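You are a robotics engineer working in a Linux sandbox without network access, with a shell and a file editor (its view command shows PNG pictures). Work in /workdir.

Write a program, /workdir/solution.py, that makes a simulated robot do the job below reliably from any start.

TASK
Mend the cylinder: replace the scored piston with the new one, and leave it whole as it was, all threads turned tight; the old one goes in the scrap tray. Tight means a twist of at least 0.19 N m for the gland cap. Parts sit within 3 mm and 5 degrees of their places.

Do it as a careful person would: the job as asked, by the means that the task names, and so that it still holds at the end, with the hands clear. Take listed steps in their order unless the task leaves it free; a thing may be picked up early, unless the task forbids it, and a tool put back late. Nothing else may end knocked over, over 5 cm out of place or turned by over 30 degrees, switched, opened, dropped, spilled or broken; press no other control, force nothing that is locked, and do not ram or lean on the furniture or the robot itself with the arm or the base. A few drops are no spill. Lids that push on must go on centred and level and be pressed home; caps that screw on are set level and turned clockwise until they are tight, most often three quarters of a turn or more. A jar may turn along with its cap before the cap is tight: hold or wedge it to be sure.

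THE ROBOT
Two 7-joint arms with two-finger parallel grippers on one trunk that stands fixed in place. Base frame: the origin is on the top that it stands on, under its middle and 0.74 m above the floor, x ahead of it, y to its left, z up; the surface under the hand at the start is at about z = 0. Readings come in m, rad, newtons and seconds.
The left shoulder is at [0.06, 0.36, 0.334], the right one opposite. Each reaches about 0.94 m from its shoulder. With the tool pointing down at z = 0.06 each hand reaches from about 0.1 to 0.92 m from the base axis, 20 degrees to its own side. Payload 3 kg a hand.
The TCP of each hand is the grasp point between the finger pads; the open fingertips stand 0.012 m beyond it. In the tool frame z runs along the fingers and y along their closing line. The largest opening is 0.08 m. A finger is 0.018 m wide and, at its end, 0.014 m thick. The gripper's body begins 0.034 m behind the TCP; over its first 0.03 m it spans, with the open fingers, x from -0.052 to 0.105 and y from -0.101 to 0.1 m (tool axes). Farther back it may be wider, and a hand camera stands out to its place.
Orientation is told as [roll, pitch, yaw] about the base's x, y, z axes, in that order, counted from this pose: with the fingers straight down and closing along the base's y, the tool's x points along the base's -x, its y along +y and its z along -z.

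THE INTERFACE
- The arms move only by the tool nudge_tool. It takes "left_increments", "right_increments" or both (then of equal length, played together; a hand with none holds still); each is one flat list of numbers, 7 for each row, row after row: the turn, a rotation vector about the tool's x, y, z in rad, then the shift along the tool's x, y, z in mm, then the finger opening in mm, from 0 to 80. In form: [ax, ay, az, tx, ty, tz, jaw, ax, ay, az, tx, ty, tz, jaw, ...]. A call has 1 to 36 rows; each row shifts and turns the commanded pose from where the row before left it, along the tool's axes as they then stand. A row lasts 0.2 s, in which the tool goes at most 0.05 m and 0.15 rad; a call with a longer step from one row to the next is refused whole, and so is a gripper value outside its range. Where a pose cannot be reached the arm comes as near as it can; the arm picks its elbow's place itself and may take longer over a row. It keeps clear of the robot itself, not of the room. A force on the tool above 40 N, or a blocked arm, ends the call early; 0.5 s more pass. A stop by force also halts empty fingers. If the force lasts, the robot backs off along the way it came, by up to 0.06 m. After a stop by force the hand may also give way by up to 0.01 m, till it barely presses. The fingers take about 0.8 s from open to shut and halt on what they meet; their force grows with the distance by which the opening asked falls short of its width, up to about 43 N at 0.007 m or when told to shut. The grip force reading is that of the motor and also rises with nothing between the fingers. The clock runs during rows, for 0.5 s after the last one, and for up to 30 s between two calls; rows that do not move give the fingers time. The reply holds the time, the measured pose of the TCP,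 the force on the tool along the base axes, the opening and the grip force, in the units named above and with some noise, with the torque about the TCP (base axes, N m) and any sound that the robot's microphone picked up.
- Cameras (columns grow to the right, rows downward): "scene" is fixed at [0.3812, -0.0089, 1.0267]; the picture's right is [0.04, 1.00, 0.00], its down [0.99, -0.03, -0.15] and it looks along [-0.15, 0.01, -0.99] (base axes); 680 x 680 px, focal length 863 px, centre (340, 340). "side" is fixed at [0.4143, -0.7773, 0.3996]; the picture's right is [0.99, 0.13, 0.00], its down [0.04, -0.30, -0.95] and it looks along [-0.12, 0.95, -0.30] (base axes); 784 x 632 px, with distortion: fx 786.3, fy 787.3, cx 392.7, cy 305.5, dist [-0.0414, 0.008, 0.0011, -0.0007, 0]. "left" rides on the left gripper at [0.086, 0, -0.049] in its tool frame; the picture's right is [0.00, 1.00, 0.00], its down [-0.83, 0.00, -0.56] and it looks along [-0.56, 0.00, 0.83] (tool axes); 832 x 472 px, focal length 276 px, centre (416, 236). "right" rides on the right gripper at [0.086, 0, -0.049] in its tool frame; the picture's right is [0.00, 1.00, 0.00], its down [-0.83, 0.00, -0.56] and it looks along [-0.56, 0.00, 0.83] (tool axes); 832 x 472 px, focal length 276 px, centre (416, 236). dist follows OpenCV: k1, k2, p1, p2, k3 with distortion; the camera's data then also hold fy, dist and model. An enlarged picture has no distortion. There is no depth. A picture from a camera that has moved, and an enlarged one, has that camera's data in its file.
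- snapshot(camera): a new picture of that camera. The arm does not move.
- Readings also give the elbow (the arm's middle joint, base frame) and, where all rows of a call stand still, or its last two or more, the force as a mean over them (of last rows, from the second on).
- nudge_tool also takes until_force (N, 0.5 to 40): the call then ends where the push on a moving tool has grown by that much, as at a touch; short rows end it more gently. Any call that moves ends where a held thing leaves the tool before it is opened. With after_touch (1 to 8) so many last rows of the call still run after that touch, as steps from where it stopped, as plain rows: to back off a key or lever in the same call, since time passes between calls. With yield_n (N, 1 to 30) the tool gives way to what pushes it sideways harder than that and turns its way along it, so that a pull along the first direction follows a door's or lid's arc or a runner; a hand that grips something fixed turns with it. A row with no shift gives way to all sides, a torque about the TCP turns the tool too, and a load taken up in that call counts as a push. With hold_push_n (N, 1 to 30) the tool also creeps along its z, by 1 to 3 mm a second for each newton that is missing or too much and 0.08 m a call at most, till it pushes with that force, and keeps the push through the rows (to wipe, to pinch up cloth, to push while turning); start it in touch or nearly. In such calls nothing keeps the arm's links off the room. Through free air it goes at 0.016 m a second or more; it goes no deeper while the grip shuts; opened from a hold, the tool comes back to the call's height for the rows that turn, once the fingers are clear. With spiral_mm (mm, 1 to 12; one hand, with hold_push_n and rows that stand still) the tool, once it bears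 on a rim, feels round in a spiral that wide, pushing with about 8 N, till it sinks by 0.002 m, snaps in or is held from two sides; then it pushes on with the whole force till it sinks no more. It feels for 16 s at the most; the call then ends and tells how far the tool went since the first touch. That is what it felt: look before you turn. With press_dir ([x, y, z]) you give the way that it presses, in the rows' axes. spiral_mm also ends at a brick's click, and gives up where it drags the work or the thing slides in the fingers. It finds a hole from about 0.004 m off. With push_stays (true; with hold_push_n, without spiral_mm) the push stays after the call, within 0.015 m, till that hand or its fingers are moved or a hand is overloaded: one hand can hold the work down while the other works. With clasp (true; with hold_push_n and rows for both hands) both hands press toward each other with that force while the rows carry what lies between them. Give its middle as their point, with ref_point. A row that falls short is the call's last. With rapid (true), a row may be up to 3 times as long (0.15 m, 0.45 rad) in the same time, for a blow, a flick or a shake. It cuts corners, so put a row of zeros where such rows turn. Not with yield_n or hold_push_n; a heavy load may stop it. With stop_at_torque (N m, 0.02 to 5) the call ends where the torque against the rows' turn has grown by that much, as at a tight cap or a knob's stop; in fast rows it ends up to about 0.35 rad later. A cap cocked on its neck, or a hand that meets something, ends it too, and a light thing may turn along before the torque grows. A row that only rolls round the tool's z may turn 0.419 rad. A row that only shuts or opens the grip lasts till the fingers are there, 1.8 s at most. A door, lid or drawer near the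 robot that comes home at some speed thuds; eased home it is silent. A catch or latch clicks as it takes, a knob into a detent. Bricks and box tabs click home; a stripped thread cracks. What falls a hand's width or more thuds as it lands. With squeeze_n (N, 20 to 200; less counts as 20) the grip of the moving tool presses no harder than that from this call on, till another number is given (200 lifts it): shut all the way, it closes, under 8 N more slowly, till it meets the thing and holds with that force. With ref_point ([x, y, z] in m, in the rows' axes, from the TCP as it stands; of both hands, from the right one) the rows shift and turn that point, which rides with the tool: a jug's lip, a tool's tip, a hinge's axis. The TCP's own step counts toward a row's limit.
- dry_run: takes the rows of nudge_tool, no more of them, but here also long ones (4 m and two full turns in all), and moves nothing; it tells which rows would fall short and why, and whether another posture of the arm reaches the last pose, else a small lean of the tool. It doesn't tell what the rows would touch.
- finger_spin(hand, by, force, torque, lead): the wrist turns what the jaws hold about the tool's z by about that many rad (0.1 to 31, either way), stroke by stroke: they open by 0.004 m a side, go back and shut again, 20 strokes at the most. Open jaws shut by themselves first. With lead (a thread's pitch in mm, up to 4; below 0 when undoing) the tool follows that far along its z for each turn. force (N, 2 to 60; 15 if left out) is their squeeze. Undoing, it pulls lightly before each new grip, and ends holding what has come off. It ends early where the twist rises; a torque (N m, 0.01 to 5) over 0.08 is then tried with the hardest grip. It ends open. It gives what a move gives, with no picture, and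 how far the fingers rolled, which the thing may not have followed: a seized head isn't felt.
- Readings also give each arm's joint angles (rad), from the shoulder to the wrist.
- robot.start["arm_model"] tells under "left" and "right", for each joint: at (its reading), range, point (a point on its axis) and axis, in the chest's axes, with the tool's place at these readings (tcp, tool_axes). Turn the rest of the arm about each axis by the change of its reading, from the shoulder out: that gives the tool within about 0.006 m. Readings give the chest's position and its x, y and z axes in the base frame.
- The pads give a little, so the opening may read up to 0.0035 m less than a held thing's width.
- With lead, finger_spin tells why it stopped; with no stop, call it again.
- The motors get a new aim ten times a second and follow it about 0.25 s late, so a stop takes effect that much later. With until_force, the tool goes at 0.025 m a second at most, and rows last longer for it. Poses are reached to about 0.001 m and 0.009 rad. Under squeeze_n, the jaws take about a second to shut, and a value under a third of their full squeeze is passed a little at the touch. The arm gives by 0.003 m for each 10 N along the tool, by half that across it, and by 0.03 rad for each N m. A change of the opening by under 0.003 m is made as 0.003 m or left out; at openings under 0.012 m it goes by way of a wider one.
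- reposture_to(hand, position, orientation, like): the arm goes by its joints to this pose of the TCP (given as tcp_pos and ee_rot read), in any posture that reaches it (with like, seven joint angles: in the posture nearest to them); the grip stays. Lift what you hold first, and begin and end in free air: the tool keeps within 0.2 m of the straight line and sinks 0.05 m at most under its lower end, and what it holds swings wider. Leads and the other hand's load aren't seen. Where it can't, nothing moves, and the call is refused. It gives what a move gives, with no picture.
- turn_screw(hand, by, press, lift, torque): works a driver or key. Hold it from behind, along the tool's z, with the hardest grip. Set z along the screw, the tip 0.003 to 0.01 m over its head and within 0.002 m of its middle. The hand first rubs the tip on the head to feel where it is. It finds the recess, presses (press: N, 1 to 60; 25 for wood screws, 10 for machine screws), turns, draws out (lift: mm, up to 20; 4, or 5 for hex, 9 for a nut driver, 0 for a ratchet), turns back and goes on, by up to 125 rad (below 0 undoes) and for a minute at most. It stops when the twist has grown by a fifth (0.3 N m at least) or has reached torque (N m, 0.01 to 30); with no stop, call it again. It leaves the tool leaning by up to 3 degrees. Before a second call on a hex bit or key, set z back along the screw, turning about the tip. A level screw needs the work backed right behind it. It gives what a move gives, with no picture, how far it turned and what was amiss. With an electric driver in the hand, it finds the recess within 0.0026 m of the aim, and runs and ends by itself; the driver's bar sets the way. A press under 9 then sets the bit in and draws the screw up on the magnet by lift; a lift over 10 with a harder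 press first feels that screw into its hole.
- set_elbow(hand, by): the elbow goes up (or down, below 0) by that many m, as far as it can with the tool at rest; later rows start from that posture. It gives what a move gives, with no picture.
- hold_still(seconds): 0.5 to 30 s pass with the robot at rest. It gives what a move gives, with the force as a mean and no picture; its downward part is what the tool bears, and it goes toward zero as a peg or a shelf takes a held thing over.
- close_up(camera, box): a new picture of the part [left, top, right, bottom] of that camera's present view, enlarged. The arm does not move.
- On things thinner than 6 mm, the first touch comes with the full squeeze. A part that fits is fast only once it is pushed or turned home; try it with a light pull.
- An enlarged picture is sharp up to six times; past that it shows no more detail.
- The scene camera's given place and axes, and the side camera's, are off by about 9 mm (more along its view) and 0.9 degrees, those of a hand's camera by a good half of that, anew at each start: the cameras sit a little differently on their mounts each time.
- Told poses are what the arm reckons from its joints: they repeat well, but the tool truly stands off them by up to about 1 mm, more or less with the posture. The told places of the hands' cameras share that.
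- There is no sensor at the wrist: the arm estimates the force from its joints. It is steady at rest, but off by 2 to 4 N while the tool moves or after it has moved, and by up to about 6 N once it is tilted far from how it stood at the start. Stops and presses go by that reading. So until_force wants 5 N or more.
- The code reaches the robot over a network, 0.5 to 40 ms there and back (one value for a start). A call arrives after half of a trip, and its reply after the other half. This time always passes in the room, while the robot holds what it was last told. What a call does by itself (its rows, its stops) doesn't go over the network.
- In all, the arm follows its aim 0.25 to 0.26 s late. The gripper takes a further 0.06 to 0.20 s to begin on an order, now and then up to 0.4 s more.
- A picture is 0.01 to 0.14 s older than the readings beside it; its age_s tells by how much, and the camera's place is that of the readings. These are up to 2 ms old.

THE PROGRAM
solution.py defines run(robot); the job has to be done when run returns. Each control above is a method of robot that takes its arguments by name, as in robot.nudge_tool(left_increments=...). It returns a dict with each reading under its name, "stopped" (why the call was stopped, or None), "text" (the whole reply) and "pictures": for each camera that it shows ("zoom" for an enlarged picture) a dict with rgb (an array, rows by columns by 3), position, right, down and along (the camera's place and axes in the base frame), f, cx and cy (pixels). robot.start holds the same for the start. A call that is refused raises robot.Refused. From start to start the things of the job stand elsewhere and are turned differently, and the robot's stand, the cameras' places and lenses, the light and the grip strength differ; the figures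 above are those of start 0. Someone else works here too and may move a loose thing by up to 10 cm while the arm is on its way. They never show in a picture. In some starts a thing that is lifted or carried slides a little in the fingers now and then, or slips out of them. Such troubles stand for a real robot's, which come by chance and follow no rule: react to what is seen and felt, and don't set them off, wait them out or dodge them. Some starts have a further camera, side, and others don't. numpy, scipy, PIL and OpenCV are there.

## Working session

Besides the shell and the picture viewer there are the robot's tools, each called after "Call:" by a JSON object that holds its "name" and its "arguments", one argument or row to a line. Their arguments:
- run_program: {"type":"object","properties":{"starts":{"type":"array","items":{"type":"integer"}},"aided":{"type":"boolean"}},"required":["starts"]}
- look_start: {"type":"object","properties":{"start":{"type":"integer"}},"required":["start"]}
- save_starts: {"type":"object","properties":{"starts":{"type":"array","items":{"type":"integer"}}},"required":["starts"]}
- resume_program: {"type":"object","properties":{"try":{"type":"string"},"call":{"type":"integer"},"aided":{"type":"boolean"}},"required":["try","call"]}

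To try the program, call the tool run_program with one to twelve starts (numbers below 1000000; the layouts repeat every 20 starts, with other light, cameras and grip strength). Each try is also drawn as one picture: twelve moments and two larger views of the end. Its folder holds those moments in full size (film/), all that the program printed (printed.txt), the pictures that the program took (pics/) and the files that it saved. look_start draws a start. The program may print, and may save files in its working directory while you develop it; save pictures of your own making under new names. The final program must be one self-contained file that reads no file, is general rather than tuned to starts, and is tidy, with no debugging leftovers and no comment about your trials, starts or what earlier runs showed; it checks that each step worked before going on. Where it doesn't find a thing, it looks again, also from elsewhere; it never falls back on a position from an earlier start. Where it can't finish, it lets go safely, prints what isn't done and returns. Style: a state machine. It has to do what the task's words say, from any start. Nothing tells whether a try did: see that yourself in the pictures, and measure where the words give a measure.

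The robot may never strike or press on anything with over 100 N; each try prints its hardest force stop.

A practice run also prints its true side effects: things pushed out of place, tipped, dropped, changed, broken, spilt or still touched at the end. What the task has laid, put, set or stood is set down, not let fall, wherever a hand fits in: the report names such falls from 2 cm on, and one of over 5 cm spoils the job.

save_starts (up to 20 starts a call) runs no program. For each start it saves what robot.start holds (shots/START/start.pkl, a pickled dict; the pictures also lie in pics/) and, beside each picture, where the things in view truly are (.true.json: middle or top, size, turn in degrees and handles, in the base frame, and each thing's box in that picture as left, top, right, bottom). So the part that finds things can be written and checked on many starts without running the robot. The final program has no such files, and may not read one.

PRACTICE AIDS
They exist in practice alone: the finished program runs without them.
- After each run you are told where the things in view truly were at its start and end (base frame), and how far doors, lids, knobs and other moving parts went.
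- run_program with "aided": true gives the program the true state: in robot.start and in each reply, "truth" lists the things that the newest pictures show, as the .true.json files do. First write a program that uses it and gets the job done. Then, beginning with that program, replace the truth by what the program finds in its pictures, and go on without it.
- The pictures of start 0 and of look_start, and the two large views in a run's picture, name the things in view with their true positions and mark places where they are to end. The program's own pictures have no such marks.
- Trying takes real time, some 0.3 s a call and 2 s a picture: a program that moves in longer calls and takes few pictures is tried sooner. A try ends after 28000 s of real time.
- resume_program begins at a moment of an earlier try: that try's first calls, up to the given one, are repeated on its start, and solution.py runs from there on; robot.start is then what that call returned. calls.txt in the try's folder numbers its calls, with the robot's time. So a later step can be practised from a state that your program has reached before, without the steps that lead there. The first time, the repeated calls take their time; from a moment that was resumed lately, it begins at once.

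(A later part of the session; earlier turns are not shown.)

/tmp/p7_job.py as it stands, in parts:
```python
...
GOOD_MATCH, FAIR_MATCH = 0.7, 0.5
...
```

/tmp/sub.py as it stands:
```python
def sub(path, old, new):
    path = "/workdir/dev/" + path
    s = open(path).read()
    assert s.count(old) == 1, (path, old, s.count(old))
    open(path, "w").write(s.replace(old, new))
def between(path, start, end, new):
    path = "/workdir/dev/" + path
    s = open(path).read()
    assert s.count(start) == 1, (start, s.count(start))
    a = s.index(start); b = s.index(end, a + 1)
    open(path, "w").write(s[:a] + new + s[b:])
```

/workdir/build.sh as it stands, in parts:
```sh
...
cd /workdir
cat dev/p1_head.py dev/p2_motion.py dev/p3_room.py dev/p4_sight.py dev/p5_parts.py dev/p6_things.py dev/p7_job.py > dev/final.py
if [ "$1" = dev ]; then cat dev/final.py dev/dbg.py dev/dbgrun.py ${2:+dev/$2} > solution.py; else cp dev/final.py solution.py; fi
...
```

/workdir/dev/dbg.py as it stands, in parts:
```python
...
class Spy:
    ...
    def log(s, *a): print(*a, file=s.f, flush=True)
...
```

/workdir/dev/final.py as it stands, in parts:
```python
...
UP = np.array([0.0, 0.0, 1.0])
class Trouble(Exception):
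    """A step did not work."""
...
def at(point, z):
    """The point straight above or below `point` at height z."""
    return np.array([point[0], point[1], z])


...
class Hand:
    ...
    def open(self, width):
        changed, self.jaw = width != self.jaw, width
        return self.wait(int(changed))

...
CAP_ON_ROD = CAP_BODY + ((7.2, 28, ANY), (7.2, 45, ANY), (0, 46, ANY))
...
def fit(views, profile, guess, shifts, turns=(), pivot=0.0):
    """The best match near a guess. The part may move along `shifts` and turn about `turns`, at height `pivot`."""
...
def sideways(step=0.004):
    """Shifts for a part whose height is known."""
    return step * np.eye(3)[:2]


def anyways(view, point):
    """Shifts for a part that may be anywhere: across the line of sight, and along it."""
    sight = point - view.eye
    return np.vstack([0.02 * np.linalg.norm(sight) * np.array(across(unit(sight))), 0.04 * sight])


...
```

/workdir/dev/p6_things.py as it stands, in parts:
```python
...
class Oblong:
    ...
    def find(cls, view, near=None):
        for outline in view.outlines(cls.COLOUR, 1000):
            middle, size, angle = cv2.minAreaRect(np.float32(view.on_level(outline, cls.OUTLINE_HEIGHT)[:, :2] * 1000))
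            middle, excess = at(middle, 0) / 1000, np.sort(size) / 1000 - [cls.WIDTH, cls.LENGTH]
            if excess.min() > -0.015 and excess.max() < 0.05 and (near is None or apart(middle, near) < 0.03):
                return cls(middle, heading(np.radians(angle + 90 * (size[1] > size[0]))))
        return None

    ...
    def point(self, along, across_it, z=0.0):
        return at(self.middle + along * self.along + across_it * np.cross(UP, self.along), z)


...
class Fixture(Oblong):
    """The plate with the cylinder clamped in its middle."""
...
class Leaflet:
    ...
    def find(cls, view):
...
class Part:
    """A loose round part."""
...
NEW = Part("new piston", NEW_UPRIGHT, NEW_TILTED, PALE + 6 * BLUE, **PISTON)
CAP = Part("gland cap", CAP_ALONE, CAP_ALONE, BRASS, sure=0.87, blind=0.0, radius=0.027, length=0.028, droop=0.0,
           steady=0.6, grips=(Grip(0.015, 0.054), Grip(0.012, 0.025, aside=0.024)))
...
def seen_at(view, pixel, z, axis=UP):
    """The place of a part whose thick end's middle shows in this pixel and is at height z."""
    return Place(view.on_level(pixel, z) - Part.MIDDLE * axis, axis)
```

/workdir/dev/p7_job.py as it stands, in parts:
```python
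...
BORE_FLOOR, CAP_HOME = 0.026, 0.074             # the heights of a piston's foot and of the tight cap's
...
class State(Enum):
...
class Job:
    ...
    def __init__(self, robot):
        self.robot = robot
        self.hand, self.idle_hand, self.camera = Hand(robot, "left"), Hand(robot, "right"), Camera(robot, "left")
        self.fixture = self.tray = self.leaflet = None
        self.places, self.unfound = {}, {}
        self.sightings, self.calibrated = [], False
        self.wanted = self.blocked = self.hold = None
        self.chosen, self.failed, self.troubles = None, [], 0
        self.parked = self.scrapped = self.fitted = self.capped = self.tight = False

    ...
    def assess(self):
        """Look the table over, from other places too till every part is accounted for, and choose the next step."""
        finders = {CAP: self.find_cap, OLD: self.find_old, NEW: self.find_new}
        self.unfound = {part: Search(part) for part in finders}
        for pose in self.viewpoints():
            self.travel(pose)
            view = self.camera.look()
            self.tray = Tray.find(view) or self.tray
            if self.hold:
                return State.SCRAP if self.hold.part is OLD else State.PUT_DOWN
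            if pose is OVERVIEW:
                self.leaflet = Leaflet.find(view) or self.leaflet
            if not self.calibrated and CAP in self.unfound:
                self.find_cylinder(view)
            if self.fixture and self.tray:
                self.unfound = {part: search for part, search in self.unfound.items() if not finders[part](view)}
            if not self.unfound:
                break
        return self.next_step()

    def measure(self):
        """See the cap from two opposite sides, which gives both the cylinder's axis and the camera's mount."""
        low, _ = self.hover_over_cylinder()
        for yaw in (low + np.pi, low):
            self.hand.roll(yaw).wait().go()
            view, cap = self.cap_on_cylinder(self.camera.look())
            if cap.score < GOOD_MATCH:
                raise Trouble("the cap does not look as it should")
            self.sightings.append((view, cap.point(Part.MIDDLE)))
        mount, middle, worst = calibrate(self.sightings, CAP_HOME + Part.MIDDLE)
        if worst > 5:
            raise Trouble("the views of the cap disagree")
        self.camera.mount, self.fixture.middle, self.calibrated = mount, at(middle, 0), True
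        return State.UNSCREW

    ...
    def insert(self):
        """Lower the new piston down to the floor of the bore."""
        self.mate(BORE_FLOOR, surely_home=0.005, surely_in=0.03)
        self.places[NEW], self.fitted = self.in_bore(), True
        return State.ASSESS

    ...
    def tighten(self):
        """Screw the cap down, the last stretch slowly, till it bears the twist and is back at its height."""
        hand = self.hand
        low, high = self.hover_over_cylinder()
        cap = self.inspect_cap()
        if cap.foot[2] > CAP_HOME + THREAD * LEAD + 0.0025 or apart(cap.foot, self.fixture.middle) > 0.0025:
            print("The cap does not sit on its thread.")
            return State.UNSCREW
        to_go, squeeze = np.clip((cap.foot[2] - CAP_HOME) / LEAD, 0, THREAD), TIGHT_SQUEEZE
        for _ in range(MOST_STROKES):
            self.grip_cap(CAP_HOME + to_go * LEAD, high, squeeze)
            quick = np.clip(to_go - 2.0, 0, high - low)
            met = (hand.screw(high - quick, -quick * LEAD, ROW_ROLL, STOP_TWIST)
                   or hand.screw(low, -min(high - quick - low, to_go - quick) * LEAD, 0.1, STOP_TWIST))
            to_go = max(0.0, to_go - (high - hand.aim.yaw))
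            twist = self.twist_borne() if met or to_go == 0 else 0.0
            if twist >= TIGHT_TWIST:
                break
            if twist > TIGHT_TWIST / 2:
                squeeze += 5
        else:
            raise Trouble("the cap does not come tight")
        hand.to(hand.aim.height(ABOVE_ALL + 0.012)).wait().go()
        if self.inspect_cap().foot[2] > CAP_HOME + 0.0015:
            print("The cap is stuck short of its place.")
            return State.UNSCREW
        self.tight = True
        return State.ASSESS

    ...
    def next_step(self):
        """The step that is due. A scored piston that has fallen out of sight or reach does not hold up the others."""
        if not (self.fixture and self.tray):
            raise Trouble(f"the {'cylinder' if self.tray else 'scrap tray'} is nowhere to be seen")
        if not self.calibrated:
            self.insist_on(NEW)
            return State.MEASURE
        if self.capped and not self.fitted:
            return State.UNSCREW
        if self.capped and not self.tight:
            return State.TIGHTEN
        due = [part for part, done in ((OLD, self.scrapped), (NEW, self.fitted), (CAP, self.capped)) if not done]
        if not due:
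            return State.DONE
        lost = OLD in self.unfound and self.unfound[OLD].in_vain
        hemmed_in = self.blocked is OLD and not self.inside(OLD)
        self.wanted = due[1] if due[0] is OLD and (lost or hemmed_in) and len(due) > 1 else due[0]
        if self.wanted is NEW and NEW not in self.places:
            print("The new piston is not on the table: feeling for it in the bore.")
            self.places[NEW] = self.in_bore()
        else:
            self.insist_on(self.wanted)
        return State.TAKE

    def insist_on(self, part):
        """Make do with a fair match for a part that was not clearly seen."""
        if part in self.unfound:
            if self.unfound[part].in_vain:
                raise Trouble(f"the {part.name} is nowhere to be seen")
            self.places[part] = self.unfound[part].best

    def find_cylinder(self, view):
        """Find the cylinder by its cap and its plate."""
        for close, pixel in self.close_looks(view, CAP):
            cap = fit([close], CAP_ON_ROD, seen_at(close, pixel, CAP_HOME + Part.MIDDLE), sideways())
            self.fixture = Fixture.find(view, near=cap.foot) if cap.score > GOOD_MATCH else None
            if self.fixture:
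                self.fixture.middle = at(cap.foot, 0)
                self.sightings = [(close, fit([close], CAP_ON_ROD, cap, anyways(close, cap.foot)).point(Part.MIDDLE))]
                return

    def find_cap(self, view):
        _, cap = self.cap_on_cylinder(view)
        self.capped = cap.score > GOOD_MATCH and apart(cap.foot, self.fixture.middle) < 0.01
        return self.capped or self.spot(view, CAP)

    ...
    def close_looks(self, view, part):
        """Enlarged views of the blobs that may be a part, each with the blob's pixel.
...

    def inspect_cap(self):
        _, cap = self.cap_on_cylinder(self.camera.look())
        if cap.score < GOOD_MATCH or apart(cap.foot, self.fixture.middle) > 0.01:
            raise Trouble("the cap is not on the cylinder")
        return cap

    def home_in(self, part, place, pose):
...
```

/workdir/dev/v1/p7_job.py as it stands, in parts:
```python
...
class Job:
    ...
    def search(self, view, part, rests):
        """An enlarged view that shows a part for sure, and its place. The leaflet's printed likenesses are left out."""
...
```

View /workdir/pics/m.png

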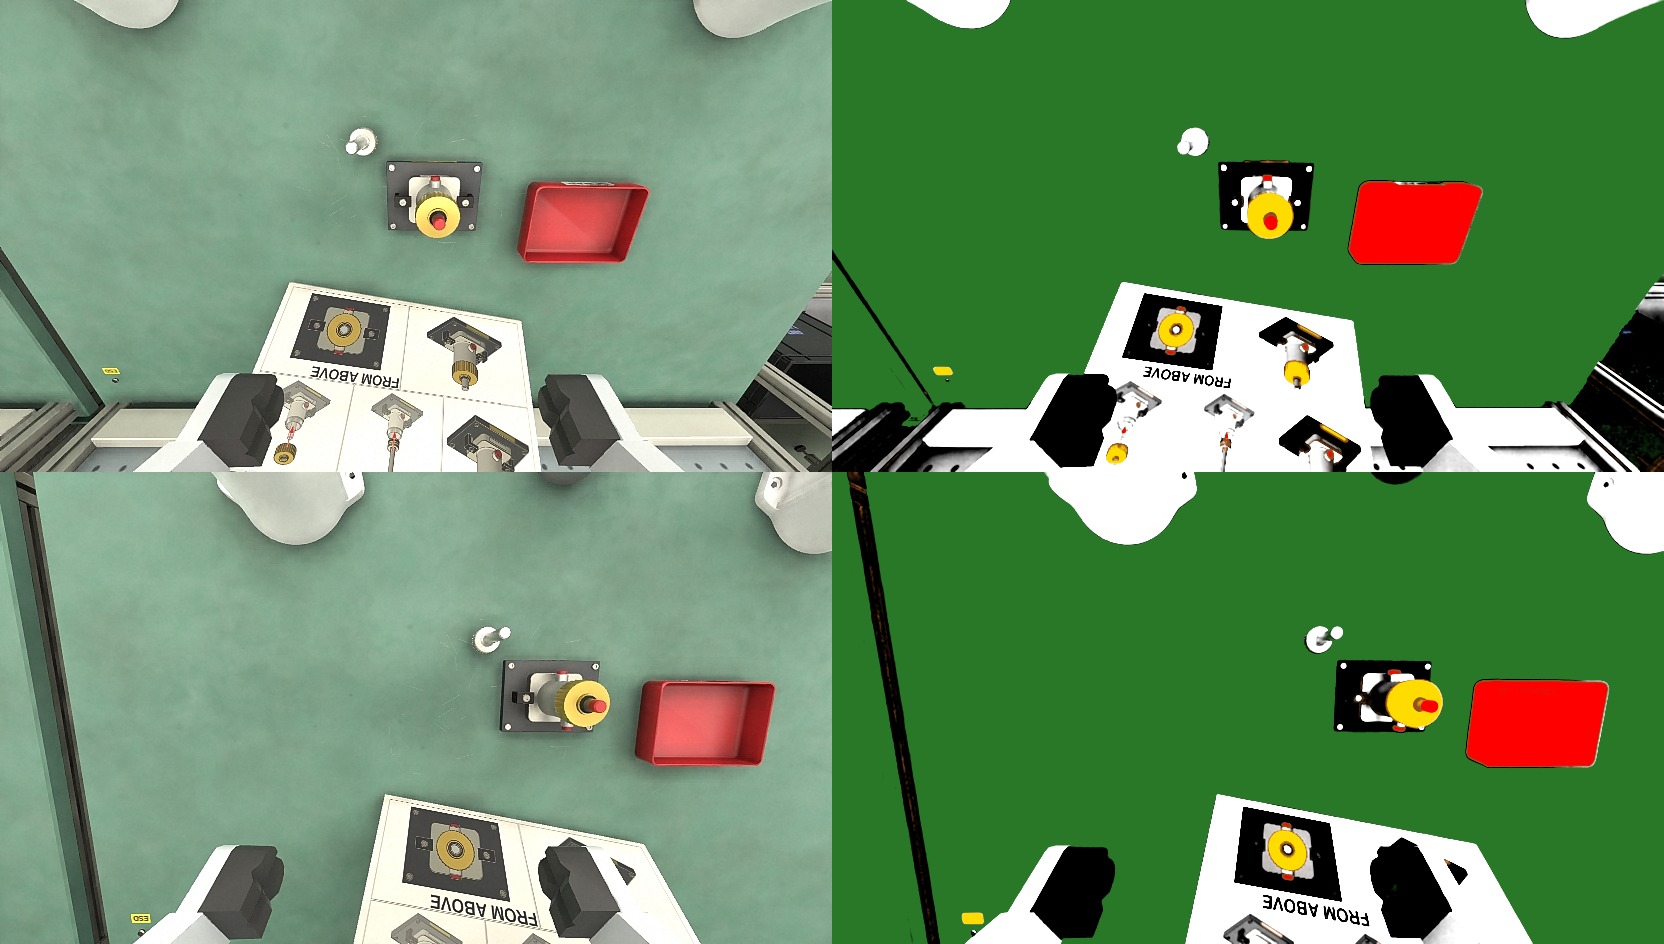

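```bash
cd /workdir && mkdir -p dev/v5 && cp dev/p*.py dev/v5/ && cat /tmp/sub.py && cat > /tmp/e.py <<'EOF'
import sys; sys.path.insert(0,'/tmp')
from sub import *
sub("p7_job.py", '''            if not self.calibrated and CAP in self.unfound:
                self.find_cylinder(view)
            if self.fixture and self.tray:
                self.unfound''', '''            if not self.calibrated and self.find_cylinder(view):
                return State.MEASURE
            if self.calibrated and self.tray:
                self.unfound''')
sub("p7_job.py", '''at(middle, 0), True
        return State.UNSCREW''', '''at(middle, 0), True
        return State.ASSESS''')
sub("p7_job.py", '''        if not (self.fixture and self.tray):
            raise Trouble(f"the {'cylinder' if self.tray else 'scrap tray'} is nowhere to be seen")
        if not self.calibrated:
            self.insist_on(NEW)
            return State.MEASURE
        if self.capped and not self.fitted:
            return State.UNSCREW''', '''        if not (self.calibrated and self.tray):
            raise Trouble(f"the {'scrap tray' if self.calibrated else 'cylinder'} is nowhere to be seen")
        if self.capped and not self.fitted:
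            self.insist_on(NEW)
            return State.UNSCREW''')
between("p7_job.py", '''    def find_cylinder(self, view):''', '''    def find_cap(self, view):''', '''    def find_cylinder(self, view):
        """Look for the cylinder by its cap and its plate; returns whether it was found."""
        for close, pixel in self.close_looks(view, CAP):
            guess = fit([close], CAP_ON_ROD, seen_at(close, pixel, CAP_HOME + Part.MIDDLE), sideways())
            cap = fit([close], CAP_ON_ROD, guess, anyways(close, guess.foot))
            plate = Fixture.find(view, near=guess.foot)
            if plate and cap.score > GOOD_MATCH and abs(cap.foot[2] - CAP_HOME) < 0.04:
                self.fixture, self.sightings = Fixture(at(cap.foot, 0), plate.along), [(close, cap.point(Part.MIDDLE))]
                return True
        return False

''')
EOF
python3 /tmp/e.py && grep -n "def find_cylinder" -A16 dev/p7_job.py && ./build.sh dev && python3 /tmp/b.py
```

```text
def sub(path, old, new):
    path = "/workdir/dev/" + path
    s = open(path).read()
    assert s.count(old) == 1, (path, old, s.count(old))
    open(path, "w").write(s.replace(old, new))
def between(path, start, end, new):
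    path = "/workdir/dev/" + path
    s = open(path).read()
    assert s.count(start) == 1, (start, s.count(start))
    a = s.index(start); b = s.index(end, a + 1)
    open(path, "w").write(s[:a] + new + s[b:])
369:    def find_cylinder(self, view):
370-        """Look for the cylinder by its cap and its plate; returns whether it was found."""
371-        for close, pixel in self.close_looks(view, CAP):
372-            guess = fit([close], CAP_ON_ROD, seen_at(close, pixel, CAP_HOME + Part.MIDDLE), sideways())
373-            cap = fit([close], CAP_ON_ROD, guess, anyways(close, guess.foot))
374-            plate = Fixture.find(view, near=guess.foot)
375-            if plate and cap.score > GOOD_MATCH and abs(cap.foot[2] - CAP_HOME) < 0.04:
376-                self.fixture, self.sightings = Fixture(at(cap.foot, 0), plate.along), [(close, cap.point(Part.MIDDLE))]
377-                return True
378-        return False
379-
380-    def find_cap(self, view):
381-        _, cap = self.cap_on_cylinder(view)
382-        self.capped = cap.score > GOOD_MATCH and apart(cap.foot, self.fixture.middle) < 0.01
383-        return self.capped or self.spot(view, CAP)
384-
385-    def find_old(self, view):
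built
-- new piston [ 0.3225 -0.158   0.0199] [ 0.97  0.17 -0.15]
    choose  cost 13.90 pos [ 0.4004 -0.1444  0.0145] yaw -0.18 pitch 0.00 grip (0.08, 0.014) then None 
  ways [(np.float64(10.018139983211672), np.float64(-0.0091), False), (np.float64(10.054419949635015), np.float64(0.0), False)] 0.6
== put_down wanted None cpu 1.1
    choose  cost 11.80 pos [ 0.363  -0.223   0.0156] yaw -0.79 pitch -0.01 grip (0.08, 0.014) then -0.79 
   XXX Stop()
   1.9
-- new piston [ 0.272 -0.144  0.017] [0.62 0.74 0.27]
    choose  cost 13.80 pos [ 0.2788 -0.1359  0.02  ] yaw -2.27 pitch 0.70 grip (0.011, 0.036) then None 
  ways [(np.float64(10.554582807849428), np.float64(0.2773), False), (np.float64(10.874582807849428), np.float64(0.1973), False), (np.float64(11.194582807849429), np.float64(0.1173), False), (np.float64(11.514582807849427), np.float64(0.0373), False)] 0.4
== put_down wanted None cpu 2.8
    choose  cost 12.45 pos [ 0.3756 -0.2     0.0197] yaw 0.00 pitch 0.28 grip (0.011, 0.036) then -3.14 
   XXX Stop()
   2.3
-- new piston [ 0.3    -0.3     0.0199] [ 0.97  0.17 -0.15]
    choose  cost 3.97 pos [ 0.3779 -0.2864  0.0172] yaw 0.17 pitch 0.45 grip (0.08, 0.014) then None 
  ways [(np.float64(3.5007400747907167), np.float64(-1.0304), True), (np.float64(10.900852578799077), np.float64(0.4504), False), (np.float64(11.220852578799077), np.float64(0.3704), False), (np.float64(11.540852578799077), np.float64(0.2904), False), (np.float64(11.860852578799076), np.float64(0.2104), False)] 0.6
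== put_down wanted None cpu 5.3
    choose  cost 5.16 pos [ 0.3386 -0.2     0.0828] yaw 0.00 pitch -1.03 grip (0.08, 0.014) then None 
   XXX Stop()
   3.7
-- new piston [ 0.276 -0.196  0.   ] [0. 0. 1.]
    choose  cost 0.00 pos [ 0.276 -0.196  0.08 ] yaw 0.00 pitch 0.00 grip (0.08, 0.014) then None 
  ways [(np.float64(0.0), np.float64(0.0), True)] 0.3
== put_down wanted None cpu 8.7
    choose  cost 1.66 pos [ 0.34 -0.2   0.08] yaw 0.00 pitch 0.00 grip (0.08, 0.014) then None 
   XXX Stop()
   0.7
== insert wanted None cpu 9.2
    choose  cost 0.06 pos [ 0.335 -0.05   0.106] yaw 0.00 pitch 0.00 grip (0.08, 0.014) then None 
   XXX Stop()
   0.8
-- scored piston [ 0.335 -0.05   0.026] [0. 0. 1.]
    choose  cost 0.06 pos [ 0.335 -0.05   0.106] yaw 0.00 pitch 0.00 grip (0.08, 0.014) then None 
  ways [(np.float64(0.0), np.float64(0.0), True)] 0.1
== scrap wanted None cpu 9.3
    choose  cost 0.00 pos [0.37  0.17  0.084] yaw 0.00 pitch 0.00 grip (0.08, 0.014) then None 
   XXX Stop()
   0.2
-- scored piston [0.3    0.07   0.0199] [ 0.97  0.17 -0.15]
    choose  cost 3.44 pos [0.3107 0.0719 0.0393] yaw -1.40 pitch 0.00 grip (0.011, 0.022) then None 
  ways [(10.0, 0.0, False)] 0.3
== scrap wanted None cpu 9.7
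    choose  cost 10.00 pos [0.37  0.134 0.043] yaw 0.00 pitch 0.00 grip (0.011, 0.022) then None 
   XXX Stop()
   0.4
-- gland cap [ 0.3 -0.2  0. ] [0. 0. 1.]
    choose  cost 0.14 pos [ 0.3   -0.2    0.015] yaw -1.18 pitch 0.00 grip (0.015, 0.054) then None 
  ways [(np.float64(0.0), np.float64(0.0), True)] 0.2
== put_down wanted None cpu 9.9
    choose  cost 1.55 pos [ 0.18  -0.04   0.015] yaw 0.00 pitch 0.00 grip (0.015, 0.054) then None 
   XXX Stop()
   0.7
== seat wanted None cpu 10.5
    choose  cost 1.23 pos [ 0.335  -0.05    0.0935] yaw 0.00 pitch 0.00 grip (0.015, 0.054) then None 
   XXX Stop()
   0.7
-- gland cap [ 0.3   -0.2    0.026] [-0. -0. -1.]
    choose  cost 13.37 pos [ 0.3    -0.2     0.0172] yaw 0.39 pitch -0.45 grip (0.015, 0.054) then None 
  ways [(np.float64(12.881592653589795), np.float64(0.9608), False), (np.float64(13.201592653589794), np.float64(0.8808), False)] 0.3
== put_down wanted None cpu 10.8
    choose  cost 15.66 pos [ 0.3848 -0.322   0.029 ] yaw -0.39 pitch 0.96 grip (0.015, 0.054) then -3.53 
   XXX Stop()
   1.4
-- gland cap [ 0.3   -0.2    0.027] [0.54 0.84 0.  ]
    choose  cost 6.93 pos [ 0.3081 -0.1874  0.027 ] yaw -2.14 pitch 0.00 grip (0.015, 0.054) then None 
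  ways [(np.float64(5.541592653589793), np.float64(0.9708), True), (np.float64(10.0), np.float64(0.0), False)] 0.1
== put_down wanted None cpu 11.9
    choose  cost 7.29 pos [ 0.1802 -0.0395  0.0275] yaw -1.96 pitch 0.97 grip (0.015, 0.054) then None 
   XXX Stop()
   1.1
```

Call:
{"name": "run_program", "arguments": {
  "starts": [101,112,113],
  "aided": true
}}

```text
start 101: the program ran to its end; ended at 234 s after 143 calls; force stops 1, the hardest at 40 N; side effects: none; picture: runs/023_start101/film.png
truly, at the start (base frame, m): new piston middle [0.256, -0.097, 0.047], turned 63.0 degrees; gland cap middle [0.335, 0.0, 0.087], turned -90.0 degrees; scored piston middle [0.335, 0.0, 0.073], turned -90.0 degrees; scrap tray top [0.37, 0.22, 0.004], turned -90.0 degrees; leaflet middle [0.623, -0.053, 0.133], turned -101.0 degrees; scrap tray middle [0.37, 0.22, 0.018], turned -90.0 degrees
truly, at the end (base frame, m): new piston middle [0.335, 0.0, 0.073], turned 63.0 degrees; gland cap middle [0.335, 0.0, 0.087], turned -64.0 degrees; scored piston middle [0.376, 0.223, 0.051], turned -90.0 degrees; scrap tray top [0.37, 0.22, 0.004], turned -90.0 degrees; leaflet middle [0.623, -0.053, 0.133], turned -101.0 degrees; scrap tray middle [0.37, 0.22, 0.018], turned -90.0 degrees
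Done: the new piston is in, the cap is tight and the scored piston is in the scrap tray.
prep asse meas asse unsc put_ asse take scra asse take inse asse take seat tigh tw0.71 asse calls 143 t 233.3

start 112: the program ran to its end; ended at 801 s after 432 calls; force stops 1, the hardest at 40 N; side effects: none; picture: runs/023_start112/film.png
truly, at the start (base frame, m): new piston middle [0.446, -0.182, 0.047], turned 90.0 degrees; gland cap middle [0.335, -0.05, 0.087], turned -90.0 degrees; scored piston middle [0.335, -0.05, 0.073], turned -90.0 degrees; scrap tray top [0.37, 0.17, 0.004], turned -90.0 degrees; leaflet middle [0.631, -0.156, 0.133], turned -97.0 degrees; scrap tray middle [0.37, 0.17, 0.018], turned -90.0 degrees
truly, at the end (base frame, m): new piston middle [0.335, -0.05, 0.073], turned 96.0 degrees; gland cap middle [0.335, -0.05, 0.087], turned 120.0 degrees; scored piston middle [0.371, 0.174, 0.051], turned -90.0 degrees; scrap tray top [0.37, 0.17, 0.004], turned -90.0 degrees; scrap tray middle [0.37, 0.17, 0.018], turned -90.0 degrees; leaflet middle [0.631, -0.156, 0.133], turned -97.0 degrees
TAKE: stopped in row 4 (left hand): the held thing left the tool; the commanded pose is now the measured one
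The cap is stuck short of its place.
TAKE: stopped in row 5 (left hand): the held thing left the tool; the commanded pose is now the measured one
The cap is stuck short of its place.
The cap is stuck short of its place.
The cap is stuck short of its place.
Done: the new piston is in, the cap is tight and the scored piston is in the scrap tray.
prep asse meas asse unsc put_ asse take scra asse take reco asse take inse asse take seat tigh tw0.52 unsc put_ asse take reco asse take seat tigh tw1.07 unsc put_ asse take seat tigh tw0.78 unsc put_ asse take seat tigh tw0.61 unsc put_ asse take seat tigh tw0.27 tw0.92 asse calls 432 t 800.1

start 113: the program ran to its end; ended at 217 s after 123 calls; force stops 0; side effects: none; picture: runs/023_start113/film.png
truly, at the start (base frame, m): new piston middle [0.23, -0.202, 0.047], turned 123.0 degrees; gland cap middle [0.335, -0.05, 0.087], turned -90.0 degrees; scored piston middle [0.335, -0.05, 0.073], turned -90.0 degrees; scrap tray top [0.37, 0.17, 0.004], turned -90.0 degrees; leaflet middle [0.513, -0.179, 0.133], turned -92.0 degrees; scrap tray middle [0.37, 0.17, 0.018], turned -90.0 degrees
truly, at the end (base frame, m): new piston middle [0.335, -0.05, 0.073], turned 124.0 degrees; gland cap middle [0.335, -0.05, 0.087], turned -68.0 degrees; scored piston middle [0.372, 0.174, 0.051], turned -90.0 degrees; scrap tray top [0.37, 0.17, 0.004], turned -90.0 degrees; leaflet middle [0.513, -0.179, 0.133], turned -92.0 degrees; scrap tray middle [0.37, 0.17, 0.018], turned -90.0 degrees
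Done: the new piston is in, the cap is tight and the scored piston is in the scrap tray.
prep asse meas asse unsc put_ asse take scra asse take inse asse take seat tigh tw0.65 asse calls 123 t 216.7
```

```bash
cd /workdir && cat dev/lg.sh; grep -n "==\|XXX\|!!!\|cap_on_cyl\|twist_borne" runs/023_start112/log.txt | cut -c1-220 | head -150
```

```text
#!/bin/bash
# compact log: lg.sh run from to
grep -v "dry_run\|close_up\|snapshot" /workdir/runs/$1/log.txt | sed -e "s/; the commanded pose is now the measured one//; s/ (left hand)//; s/ q7 [-0-9.]*//; s/ Tz [-0-9.]*//; s/'//g; s/  */ /g" | sed -n "${2:-1},${3:-9999}p" | cut -c1-${4:-190}
1:== prepare wanted None cpu 0.3
3:== assess wanted None cpu 0.3
7:== measure wanted None cpu 0.9
12:    cap_on_cylinder  foot [ 0.3343 -0.0469  0.0796] axis [0. 0. 1.] tilt 0 score 0.94 
16:    cap_on_cylinder  foot [ 0.3356 -0.0551  0.0796] axis [0. 0. 1.] tilt 0 score 0.94 
17:== assess wanted None cpu 1.9
21:    cap_on_cylinder  foot [ 0.3354 -0.0516  0.072 ] axis [0. 0. 1.] tilt 0 score 0.90 
26:== unscrew wanted None cpu 2.6
30:    cap_on_cylinder  foot [ 0.3342 -0.052   0.0759] axis [0. 0. 1.] tilt 0 score 0.94 
47:== put_down wanted None cpu 3.1
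55:== assess wanted None cpu 3.7
59:    cap_on_cylinder  foot [ 0.3381 -0.0516  0.072 ] axis [0. 0. 1.] tilt 0 score 0.05 
65:== take wanted scored piston cpu 4.5
73:== scrap wanted scored piston cpu 4.6
81:== assess wanted scored piston cpu 4.8
85:    cap_on_cylinder  foot [ 0.3448 -0.0485  0.0557] axis [0. 0. 1.] tilt 0 score 0.05 
91:== take wanted new piston cpu 5.4
103:   !!! new piston world [ 0.446 -0.183  0.047] -> [ 0.449 -0.181  0.047] rel [ 0.    -0.     0.033] -> [-0.003  0.001  0.099] tilt 0 yaw 95.0
104:   XXX Trouble('stopped in row 4 (left hand): the held thing left the tool; the commanded pose is now the measured one')
105:== recover wanted new piston cpu 5.8
108:== assess wanted new piston cpu 5.8
112:    cap_on_cylinder  foot [ 0.347  -0.0482  0.0495] axis [0. 0. 1.] tilt 0 score 0.05 
118:== take wanted new piston cpu 6.6
130:== insert wanted new piston cpu 7.1
137:== assess wanted new piston cpu 7.1
141:    cap_on_cylinder  foot [ 0.3343 -0.0513  0.0844] axis [0. 0. 1.] tilt 0 score 0.05 
145:== take wanted gland cap cpu 7.9
157:== seat wanted gland cap cpu 8.4
163:== tighten wanted gland cap cpu 8.4
167:    cap_on_cylinder  foot [ 0.3341 -0.052   0.0804] axis [0. 0. 1.] tilt 0 score 0.94 
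184:    twist_borne  0.52 
188:    cap_on_cylinder  foot [ 0.3354 -0.0512  0.076 ] axis [0. 0. 1.] tilt 0 score 0.93 
189:== unscrew wanted gland cap cpu 9.4
193:    cap_on_cylinder  foot [ 0.3356 -0.0513  0.0759] axis [0. 0. 1.] tilt 0 score 0.93 
210:== put_down wanted gland cap cpu 9.9
218:== assess wanted gland cap cpu 10.6
222:    cap_on_cylinder  foot [ 0.3302 -0.0499  0.098 ] axis [0. 0. 1.] tilt 0 score 0.05 
226:== take wanted gland cap cpu 11.3
242:   !!! gland cap world [ 0.179 -0.041  0.013] -> [ 0.18  -0.047  0.013] rel [-0.     0.002  0.002] -> [-0.002 -0.004  0.085] tilt 0 yaw -15.0
243:   XXX Trouble('stopped in row 5 (left hand): the held thing left the tool; the commanded pose is now the measured one')
244:== recover wanted gland cap cpu 12.0
247:== assess wanted gland cap cpu 12.0
251:    cap_on_cylinder  foot [ 0.3342 -0.0512  0.0848] axis [0. 0. 1.] tilt 0 score 0.05 
255:== take wanted gland cap cpu 12.7
271:== seat wanted gland cap cpu 13.4
277:== tighten wanted gland cap cpu 13.4
281:    cap_on_cylinder  foot [ 0.3344 -0.0519  0.08  ] axis [0. 0. 1.] tilt 0 score 0.94 
298:    twist_borne  1.07 
302:    cap_on_cylinder  foot [ 0.3354 -0.0513  0.076 ] axis [0. 0. 1.] tilt 0 score 0.93 
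303:== unscrew wanted gland cap cpu 14.3
307:    cap_on_cylinder  foot [ 0.3355 -0.0512  0.0763] axis [0. 0. 1.] tilt 0 score 0.93 
325:== put_down wanted gland cap cpu 14.9
333:== assess wanted gland cap cpu 15.5
337:    cap_on_cylinder  foot [ 0.3308 -0.05    0.0954] axis [0. 0. 1.] tilt 0 score 0.05 
341:== take wanted gland cap cpu 16.2
353:== seat wanted gland cap cpu 16.7
359:== tighten wanted gland cap cpu 16.7
363:    cap_on_cylinder  foot [ 0.3344 -0.052   0.0803] axis [0. 0. 1.] tilt 0 score 0.94 
380:    twist_borne  0.78 
384:    cap_on_cylinder  foot [ 0.3354 -0.0514  0.0758] axis [0. 0. 1.] tilt 0 score 0.93 
385:== unscrew wanted gland cap cpu 17.5
389:    cap_on_cylinder  foot [ 0.3356 -0.0512  0.0762] axis [0. 0. 1.] tilt 0 score 0.93 
407:== put_down wanted gland cap cpu 18.0
415:== assess wanted gland cap cpu 18.6
419:    cap_on_cylinder  foot [ 0.3363 -0.0518  0.0779] axis [0. 0. 1.] tilt 0 score 0.05 
423:== take wanted gland cap cpu 19.2
435:== seat wanted gland cap cpu 19.7
441:== tighten wanted gland cap cpu 19.7
445:    cap_on_cylinder  foot [ 0.3341 -0.0519  0.0804] axis [0. 0. 1.] tilt 0 score 0.94 
462:    twist_borne  0.61 
466:    cap_on_cylinder  foot [ 0.3356 -0.0511  0.0756] axis [0. 0. 1.] tilt 0 score 0.93 
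467:== unscrew wanted gland cap cpu 20.8
471:    cap_on_cylinder  foot [ 0.3356 -0.0511  0.0757] axis [0. 0. 1.] tilt 0 score 0.93 
488:== put_down wanted gland cap cpu 21.3
496:== assess wanted gland cap cpu 21.8
500:    cap_on_cylinder  foot [ 0.3303 -0.0505  0.0972] axis [0. 0. 1.] tilt 0 score 0.05 
504:== take wanted gland cap cpu 22.5
520:== seat wanted gland cap cpu 23.2
526:== tighten wanted gland cap cpu 23.3
530:    cap_on_cylinder  foot [ 0.3342 -0.0518  0.0804] axis [0. 0. 1.] tilt 0 score 0.94 
547:    twist_borne  0.27 
553:    twist_borne  0.9199999999999999 
557:    cap_on_cylinder  foot [ 0.3344 -0.0523  0.0752] axis [0. 0. 1.] tilt 0 score 0.94 
558:== assess wanted gland cap cpu 24.2
562:    cap_on_cylinder  foot [ 0.3353 -0.0517  0.0727] axis [0. 0. 1.] tilt 0 score 0.90 
```

```bash
cd /workdir && cat dev/tight.py; python3 dev/tight.py runs/023_*
```

```text
import sys, glob, pickle, re
for d in sys.argv[1:]:
    fs = sorted(glob.glob(d + "/v*_tighten.pkl"))
    out = []
    for f in fs[1::2]:
        for t in pickle.load(open(f, "rb"))["truth"] or []:
            if t["name"] == "gland cap": out.append((t["yaw"], t["centre"][2]))
    print(d, out)
    L = open(d + "/log.txt").read().split("\n")
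    for i, l in enumerate(L):
        if "twist_borne" in l:
            for m in L[i-3:i]:
                g = re.search(r"\] \[\S+ \S+ (\S+)\] F .* Tz (\S+) op (\S+) (\S+)", m)
                print("     ", m[:28], g and g.groups(), "STOP" if "torque grew" in m else "")
runs/023_start101 [(-63.0, 0.092), (-64.0, 0.087)]
      134 l  {'stop_at_torque': 0. ('-2.313', '-0.23', '0.0539', '23.5') STOP
      135 l   t 225.4 [0.3352, 0.0 ('-2.555', '0.73', '0.0539', '21.1') 
      136 l   t 226.9 [0.3351, 0.0 ('-2.581', '0.02', '0.0648', '0.0') 
runs/023_start112 [(-59.0, 0.092), (-61.0, 0.087), (-14.0, 0.092), (-15.0, 0.087), (31.0, 0.092), (29.0, 0.087), (77.0, 0.092), (76.0, 0.087), (122.0, 0.092), (120.0, 0.087)]
      131 l  {'stop_at_torque': 0. ('-2.123', '-0.2', '0.0539', '24.0') STOP
      132 l   t 230.6 [0.3362, -0. ('-2.375', '0.52', '0.0539', '23.8') 
      133 l   t 232.3 [0.3362, -0. ('-2.393', '0.0', '0.0649', '0.0') 
      218 l  {'stop_at_torque': 0. ('-2.259', '-0.36', '0.0536', '23.7') STOP
      219 l   t 383.7 [0.336, -0.0 ('-2.496', '0.97', '0.0539', '24.9') 
      220 l   t 385.2 [0.3354, -0. ('-2.531', '-0.1', '0.0649', '0.0') 
      284 l  {'stop_at_torque': 0. ('-2.246', '-0.36', '0.0539', '23.8') STOP
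      285 l   t 519.6 [0.3358, -0. ('-2.493', '0.78', '0.0539', '23.3') 
      286 l   t 521.1 [0.3358, -0. ('-2.519', '0.0', '0.0649', '0.0') 
      350 l  {'stop_at_torque': 0. ('-2.272', '-0.39', '0.0538', '23.6') STOP
      351 l   t 652.2 [0.3356, -0. ('-2.524', '0.57', '0.0542', '25.1') 
      352 l   t 653.7 [0.3353, -0. ('-2.541', '-0.04', '0.0652', '0.1') 
      418 l  {'stop_at_torque': 0. ('-2.119', '-0.05', '0.0533', '23.9') STOP
      419 l   t 785.3 [0.3354, -0. ('-2.384', '0.31', '0.0533', '23.5') 
      420 l   t 786.8 [0.3354, -0. ('-2.393', '0.04', '0.0653', '0.0') 
      423 l  {'stop_at_torque': 0. ('1.157', '-0.34', '0.0535', '22.8') STOP
      424 l   t 794.5 [0.3351, -0. ('0.916', '0.95', '0.0544', '26.3') 
      425 l   t 796.0 [0.3351, -0. ('0.89', '0.03', '0.0654', '0.1') 
runs/023_start113 [(-67.0, 0.092), (-68.0, 0.087)]
      114 l  {'stop_at_torque': 0. ('-2.232', '-0.34', '0.0543', '21.7') STOP
      115 l   t 208.7 [0.3357, -0. ('-2.484', '0.6', '0.054', '25.4') 
      116 l   t 210.2 [0.3357, -0. ('-2.501', '-0.05', '0.065', '0.0') 
```

```bash
cd /workdir && cat > /tmp/f.py <<'EOF'
import glob,re,numpy as np
rows=[]
for f in sorted(glob.glob('runs/01[4-9]_*/log.txt')+glob.glob('runs/02*_*/log.txt')):
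    st=None; first=None; t=[]; 
    for l in open(f):
        if l.startswith('=='): st=l.split()[1]; k=0
        m=re.search(r'cap_on_cylinder  foot \[ *(\S+) +(\S+) +(\S+) *\].*score (\S+)',l)
        if m and float(m.group(4))>0.7:
            z=float(m.group(3))
            if st=='unscrew' and first is None: first=z
            if st=='tighten' and first: t.append((k,z-first,)); k+=1
    if first: rows.append((f,first,t))
F=np.array([r[1] for r in rows]); print(len(F),'first-0.074',np.percentile(F-0.074,[0,5,25,50,75,95,100])*1000)
for k in (0,1):
    D=np.array([d for r in rows for kk,d in r[2] if kk==k]); print(k,len(D),np.percentile(D,[0,2,10,50,90,98,100])*1000)
for r in rows:
    for kk,d in r[2]:
        if (kk==0 and abs(d-0.0045)>0.001) or (kk==1 and abs(d)>0.001): print(r[0],kk,round(d*1000,1))
EOF
python3 /tmp/f.py
```

```text
77 first-0.074 [-1.9  -1.12 -0.5   0.    0.4   0.92  1.9 ]
0 60 [4.1   4.3   4.4   4.9   5.4   5.582 5.6  ]
1 60 [-0.7 -0.5 -0.3  0.2  0.6  0.7  0.8]
runs/018_start6/log.txt 0 5.6
runs/018_start9/log.txt 0 5.6
runs/020_start33/log.txt 0 5.5
```

```bash
cd /workdir && cat > /tmp/e.py <<'EOF'
import sys; sys.path.insert(0,'/tmp')
from sub import *
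sub("p7_job.py", '''        self.sightings, self.calibrated = [], False
''', '''        self.sightings, self.calibrated, self.height_error = [], False, 0.0
''')
sub("p7_job.py", '''        self.camera.mount, self.fixture.middle, self.calibrated = mount, at(middle, 0), True
''', '''        self.camera.mount, self.fixture.middle = mount, at(middle, 0)
        self.height_error, self.calibrated = self.inspect_cap().foot[2] - CAP_HOME, True
''')
sub("p7_job.py", '''    def inspect_cap(self):
''', '''    def inspect_cap(self):
        """The cap as seen from above the rod, its height corrected by how high it looked when it was found."""
''')
sub("p7_job.py", '''            raise Trouble("the cap is not on the cylinder")
        return cap
''', '''            raise Trouble("the cap is not on the cylinder")
        return replace(cap, foot=cap.foot - self.height_error * UP)
''')
sub("p7_job.py", "> CAP_HOME + 0.0015:", "> CAP_HOME + 0.002:")
EOF
python3 /tmp/e.py && ./build.sh dev && python3 /tmp/b.py | grep -c choose
```

```text
built
20
```

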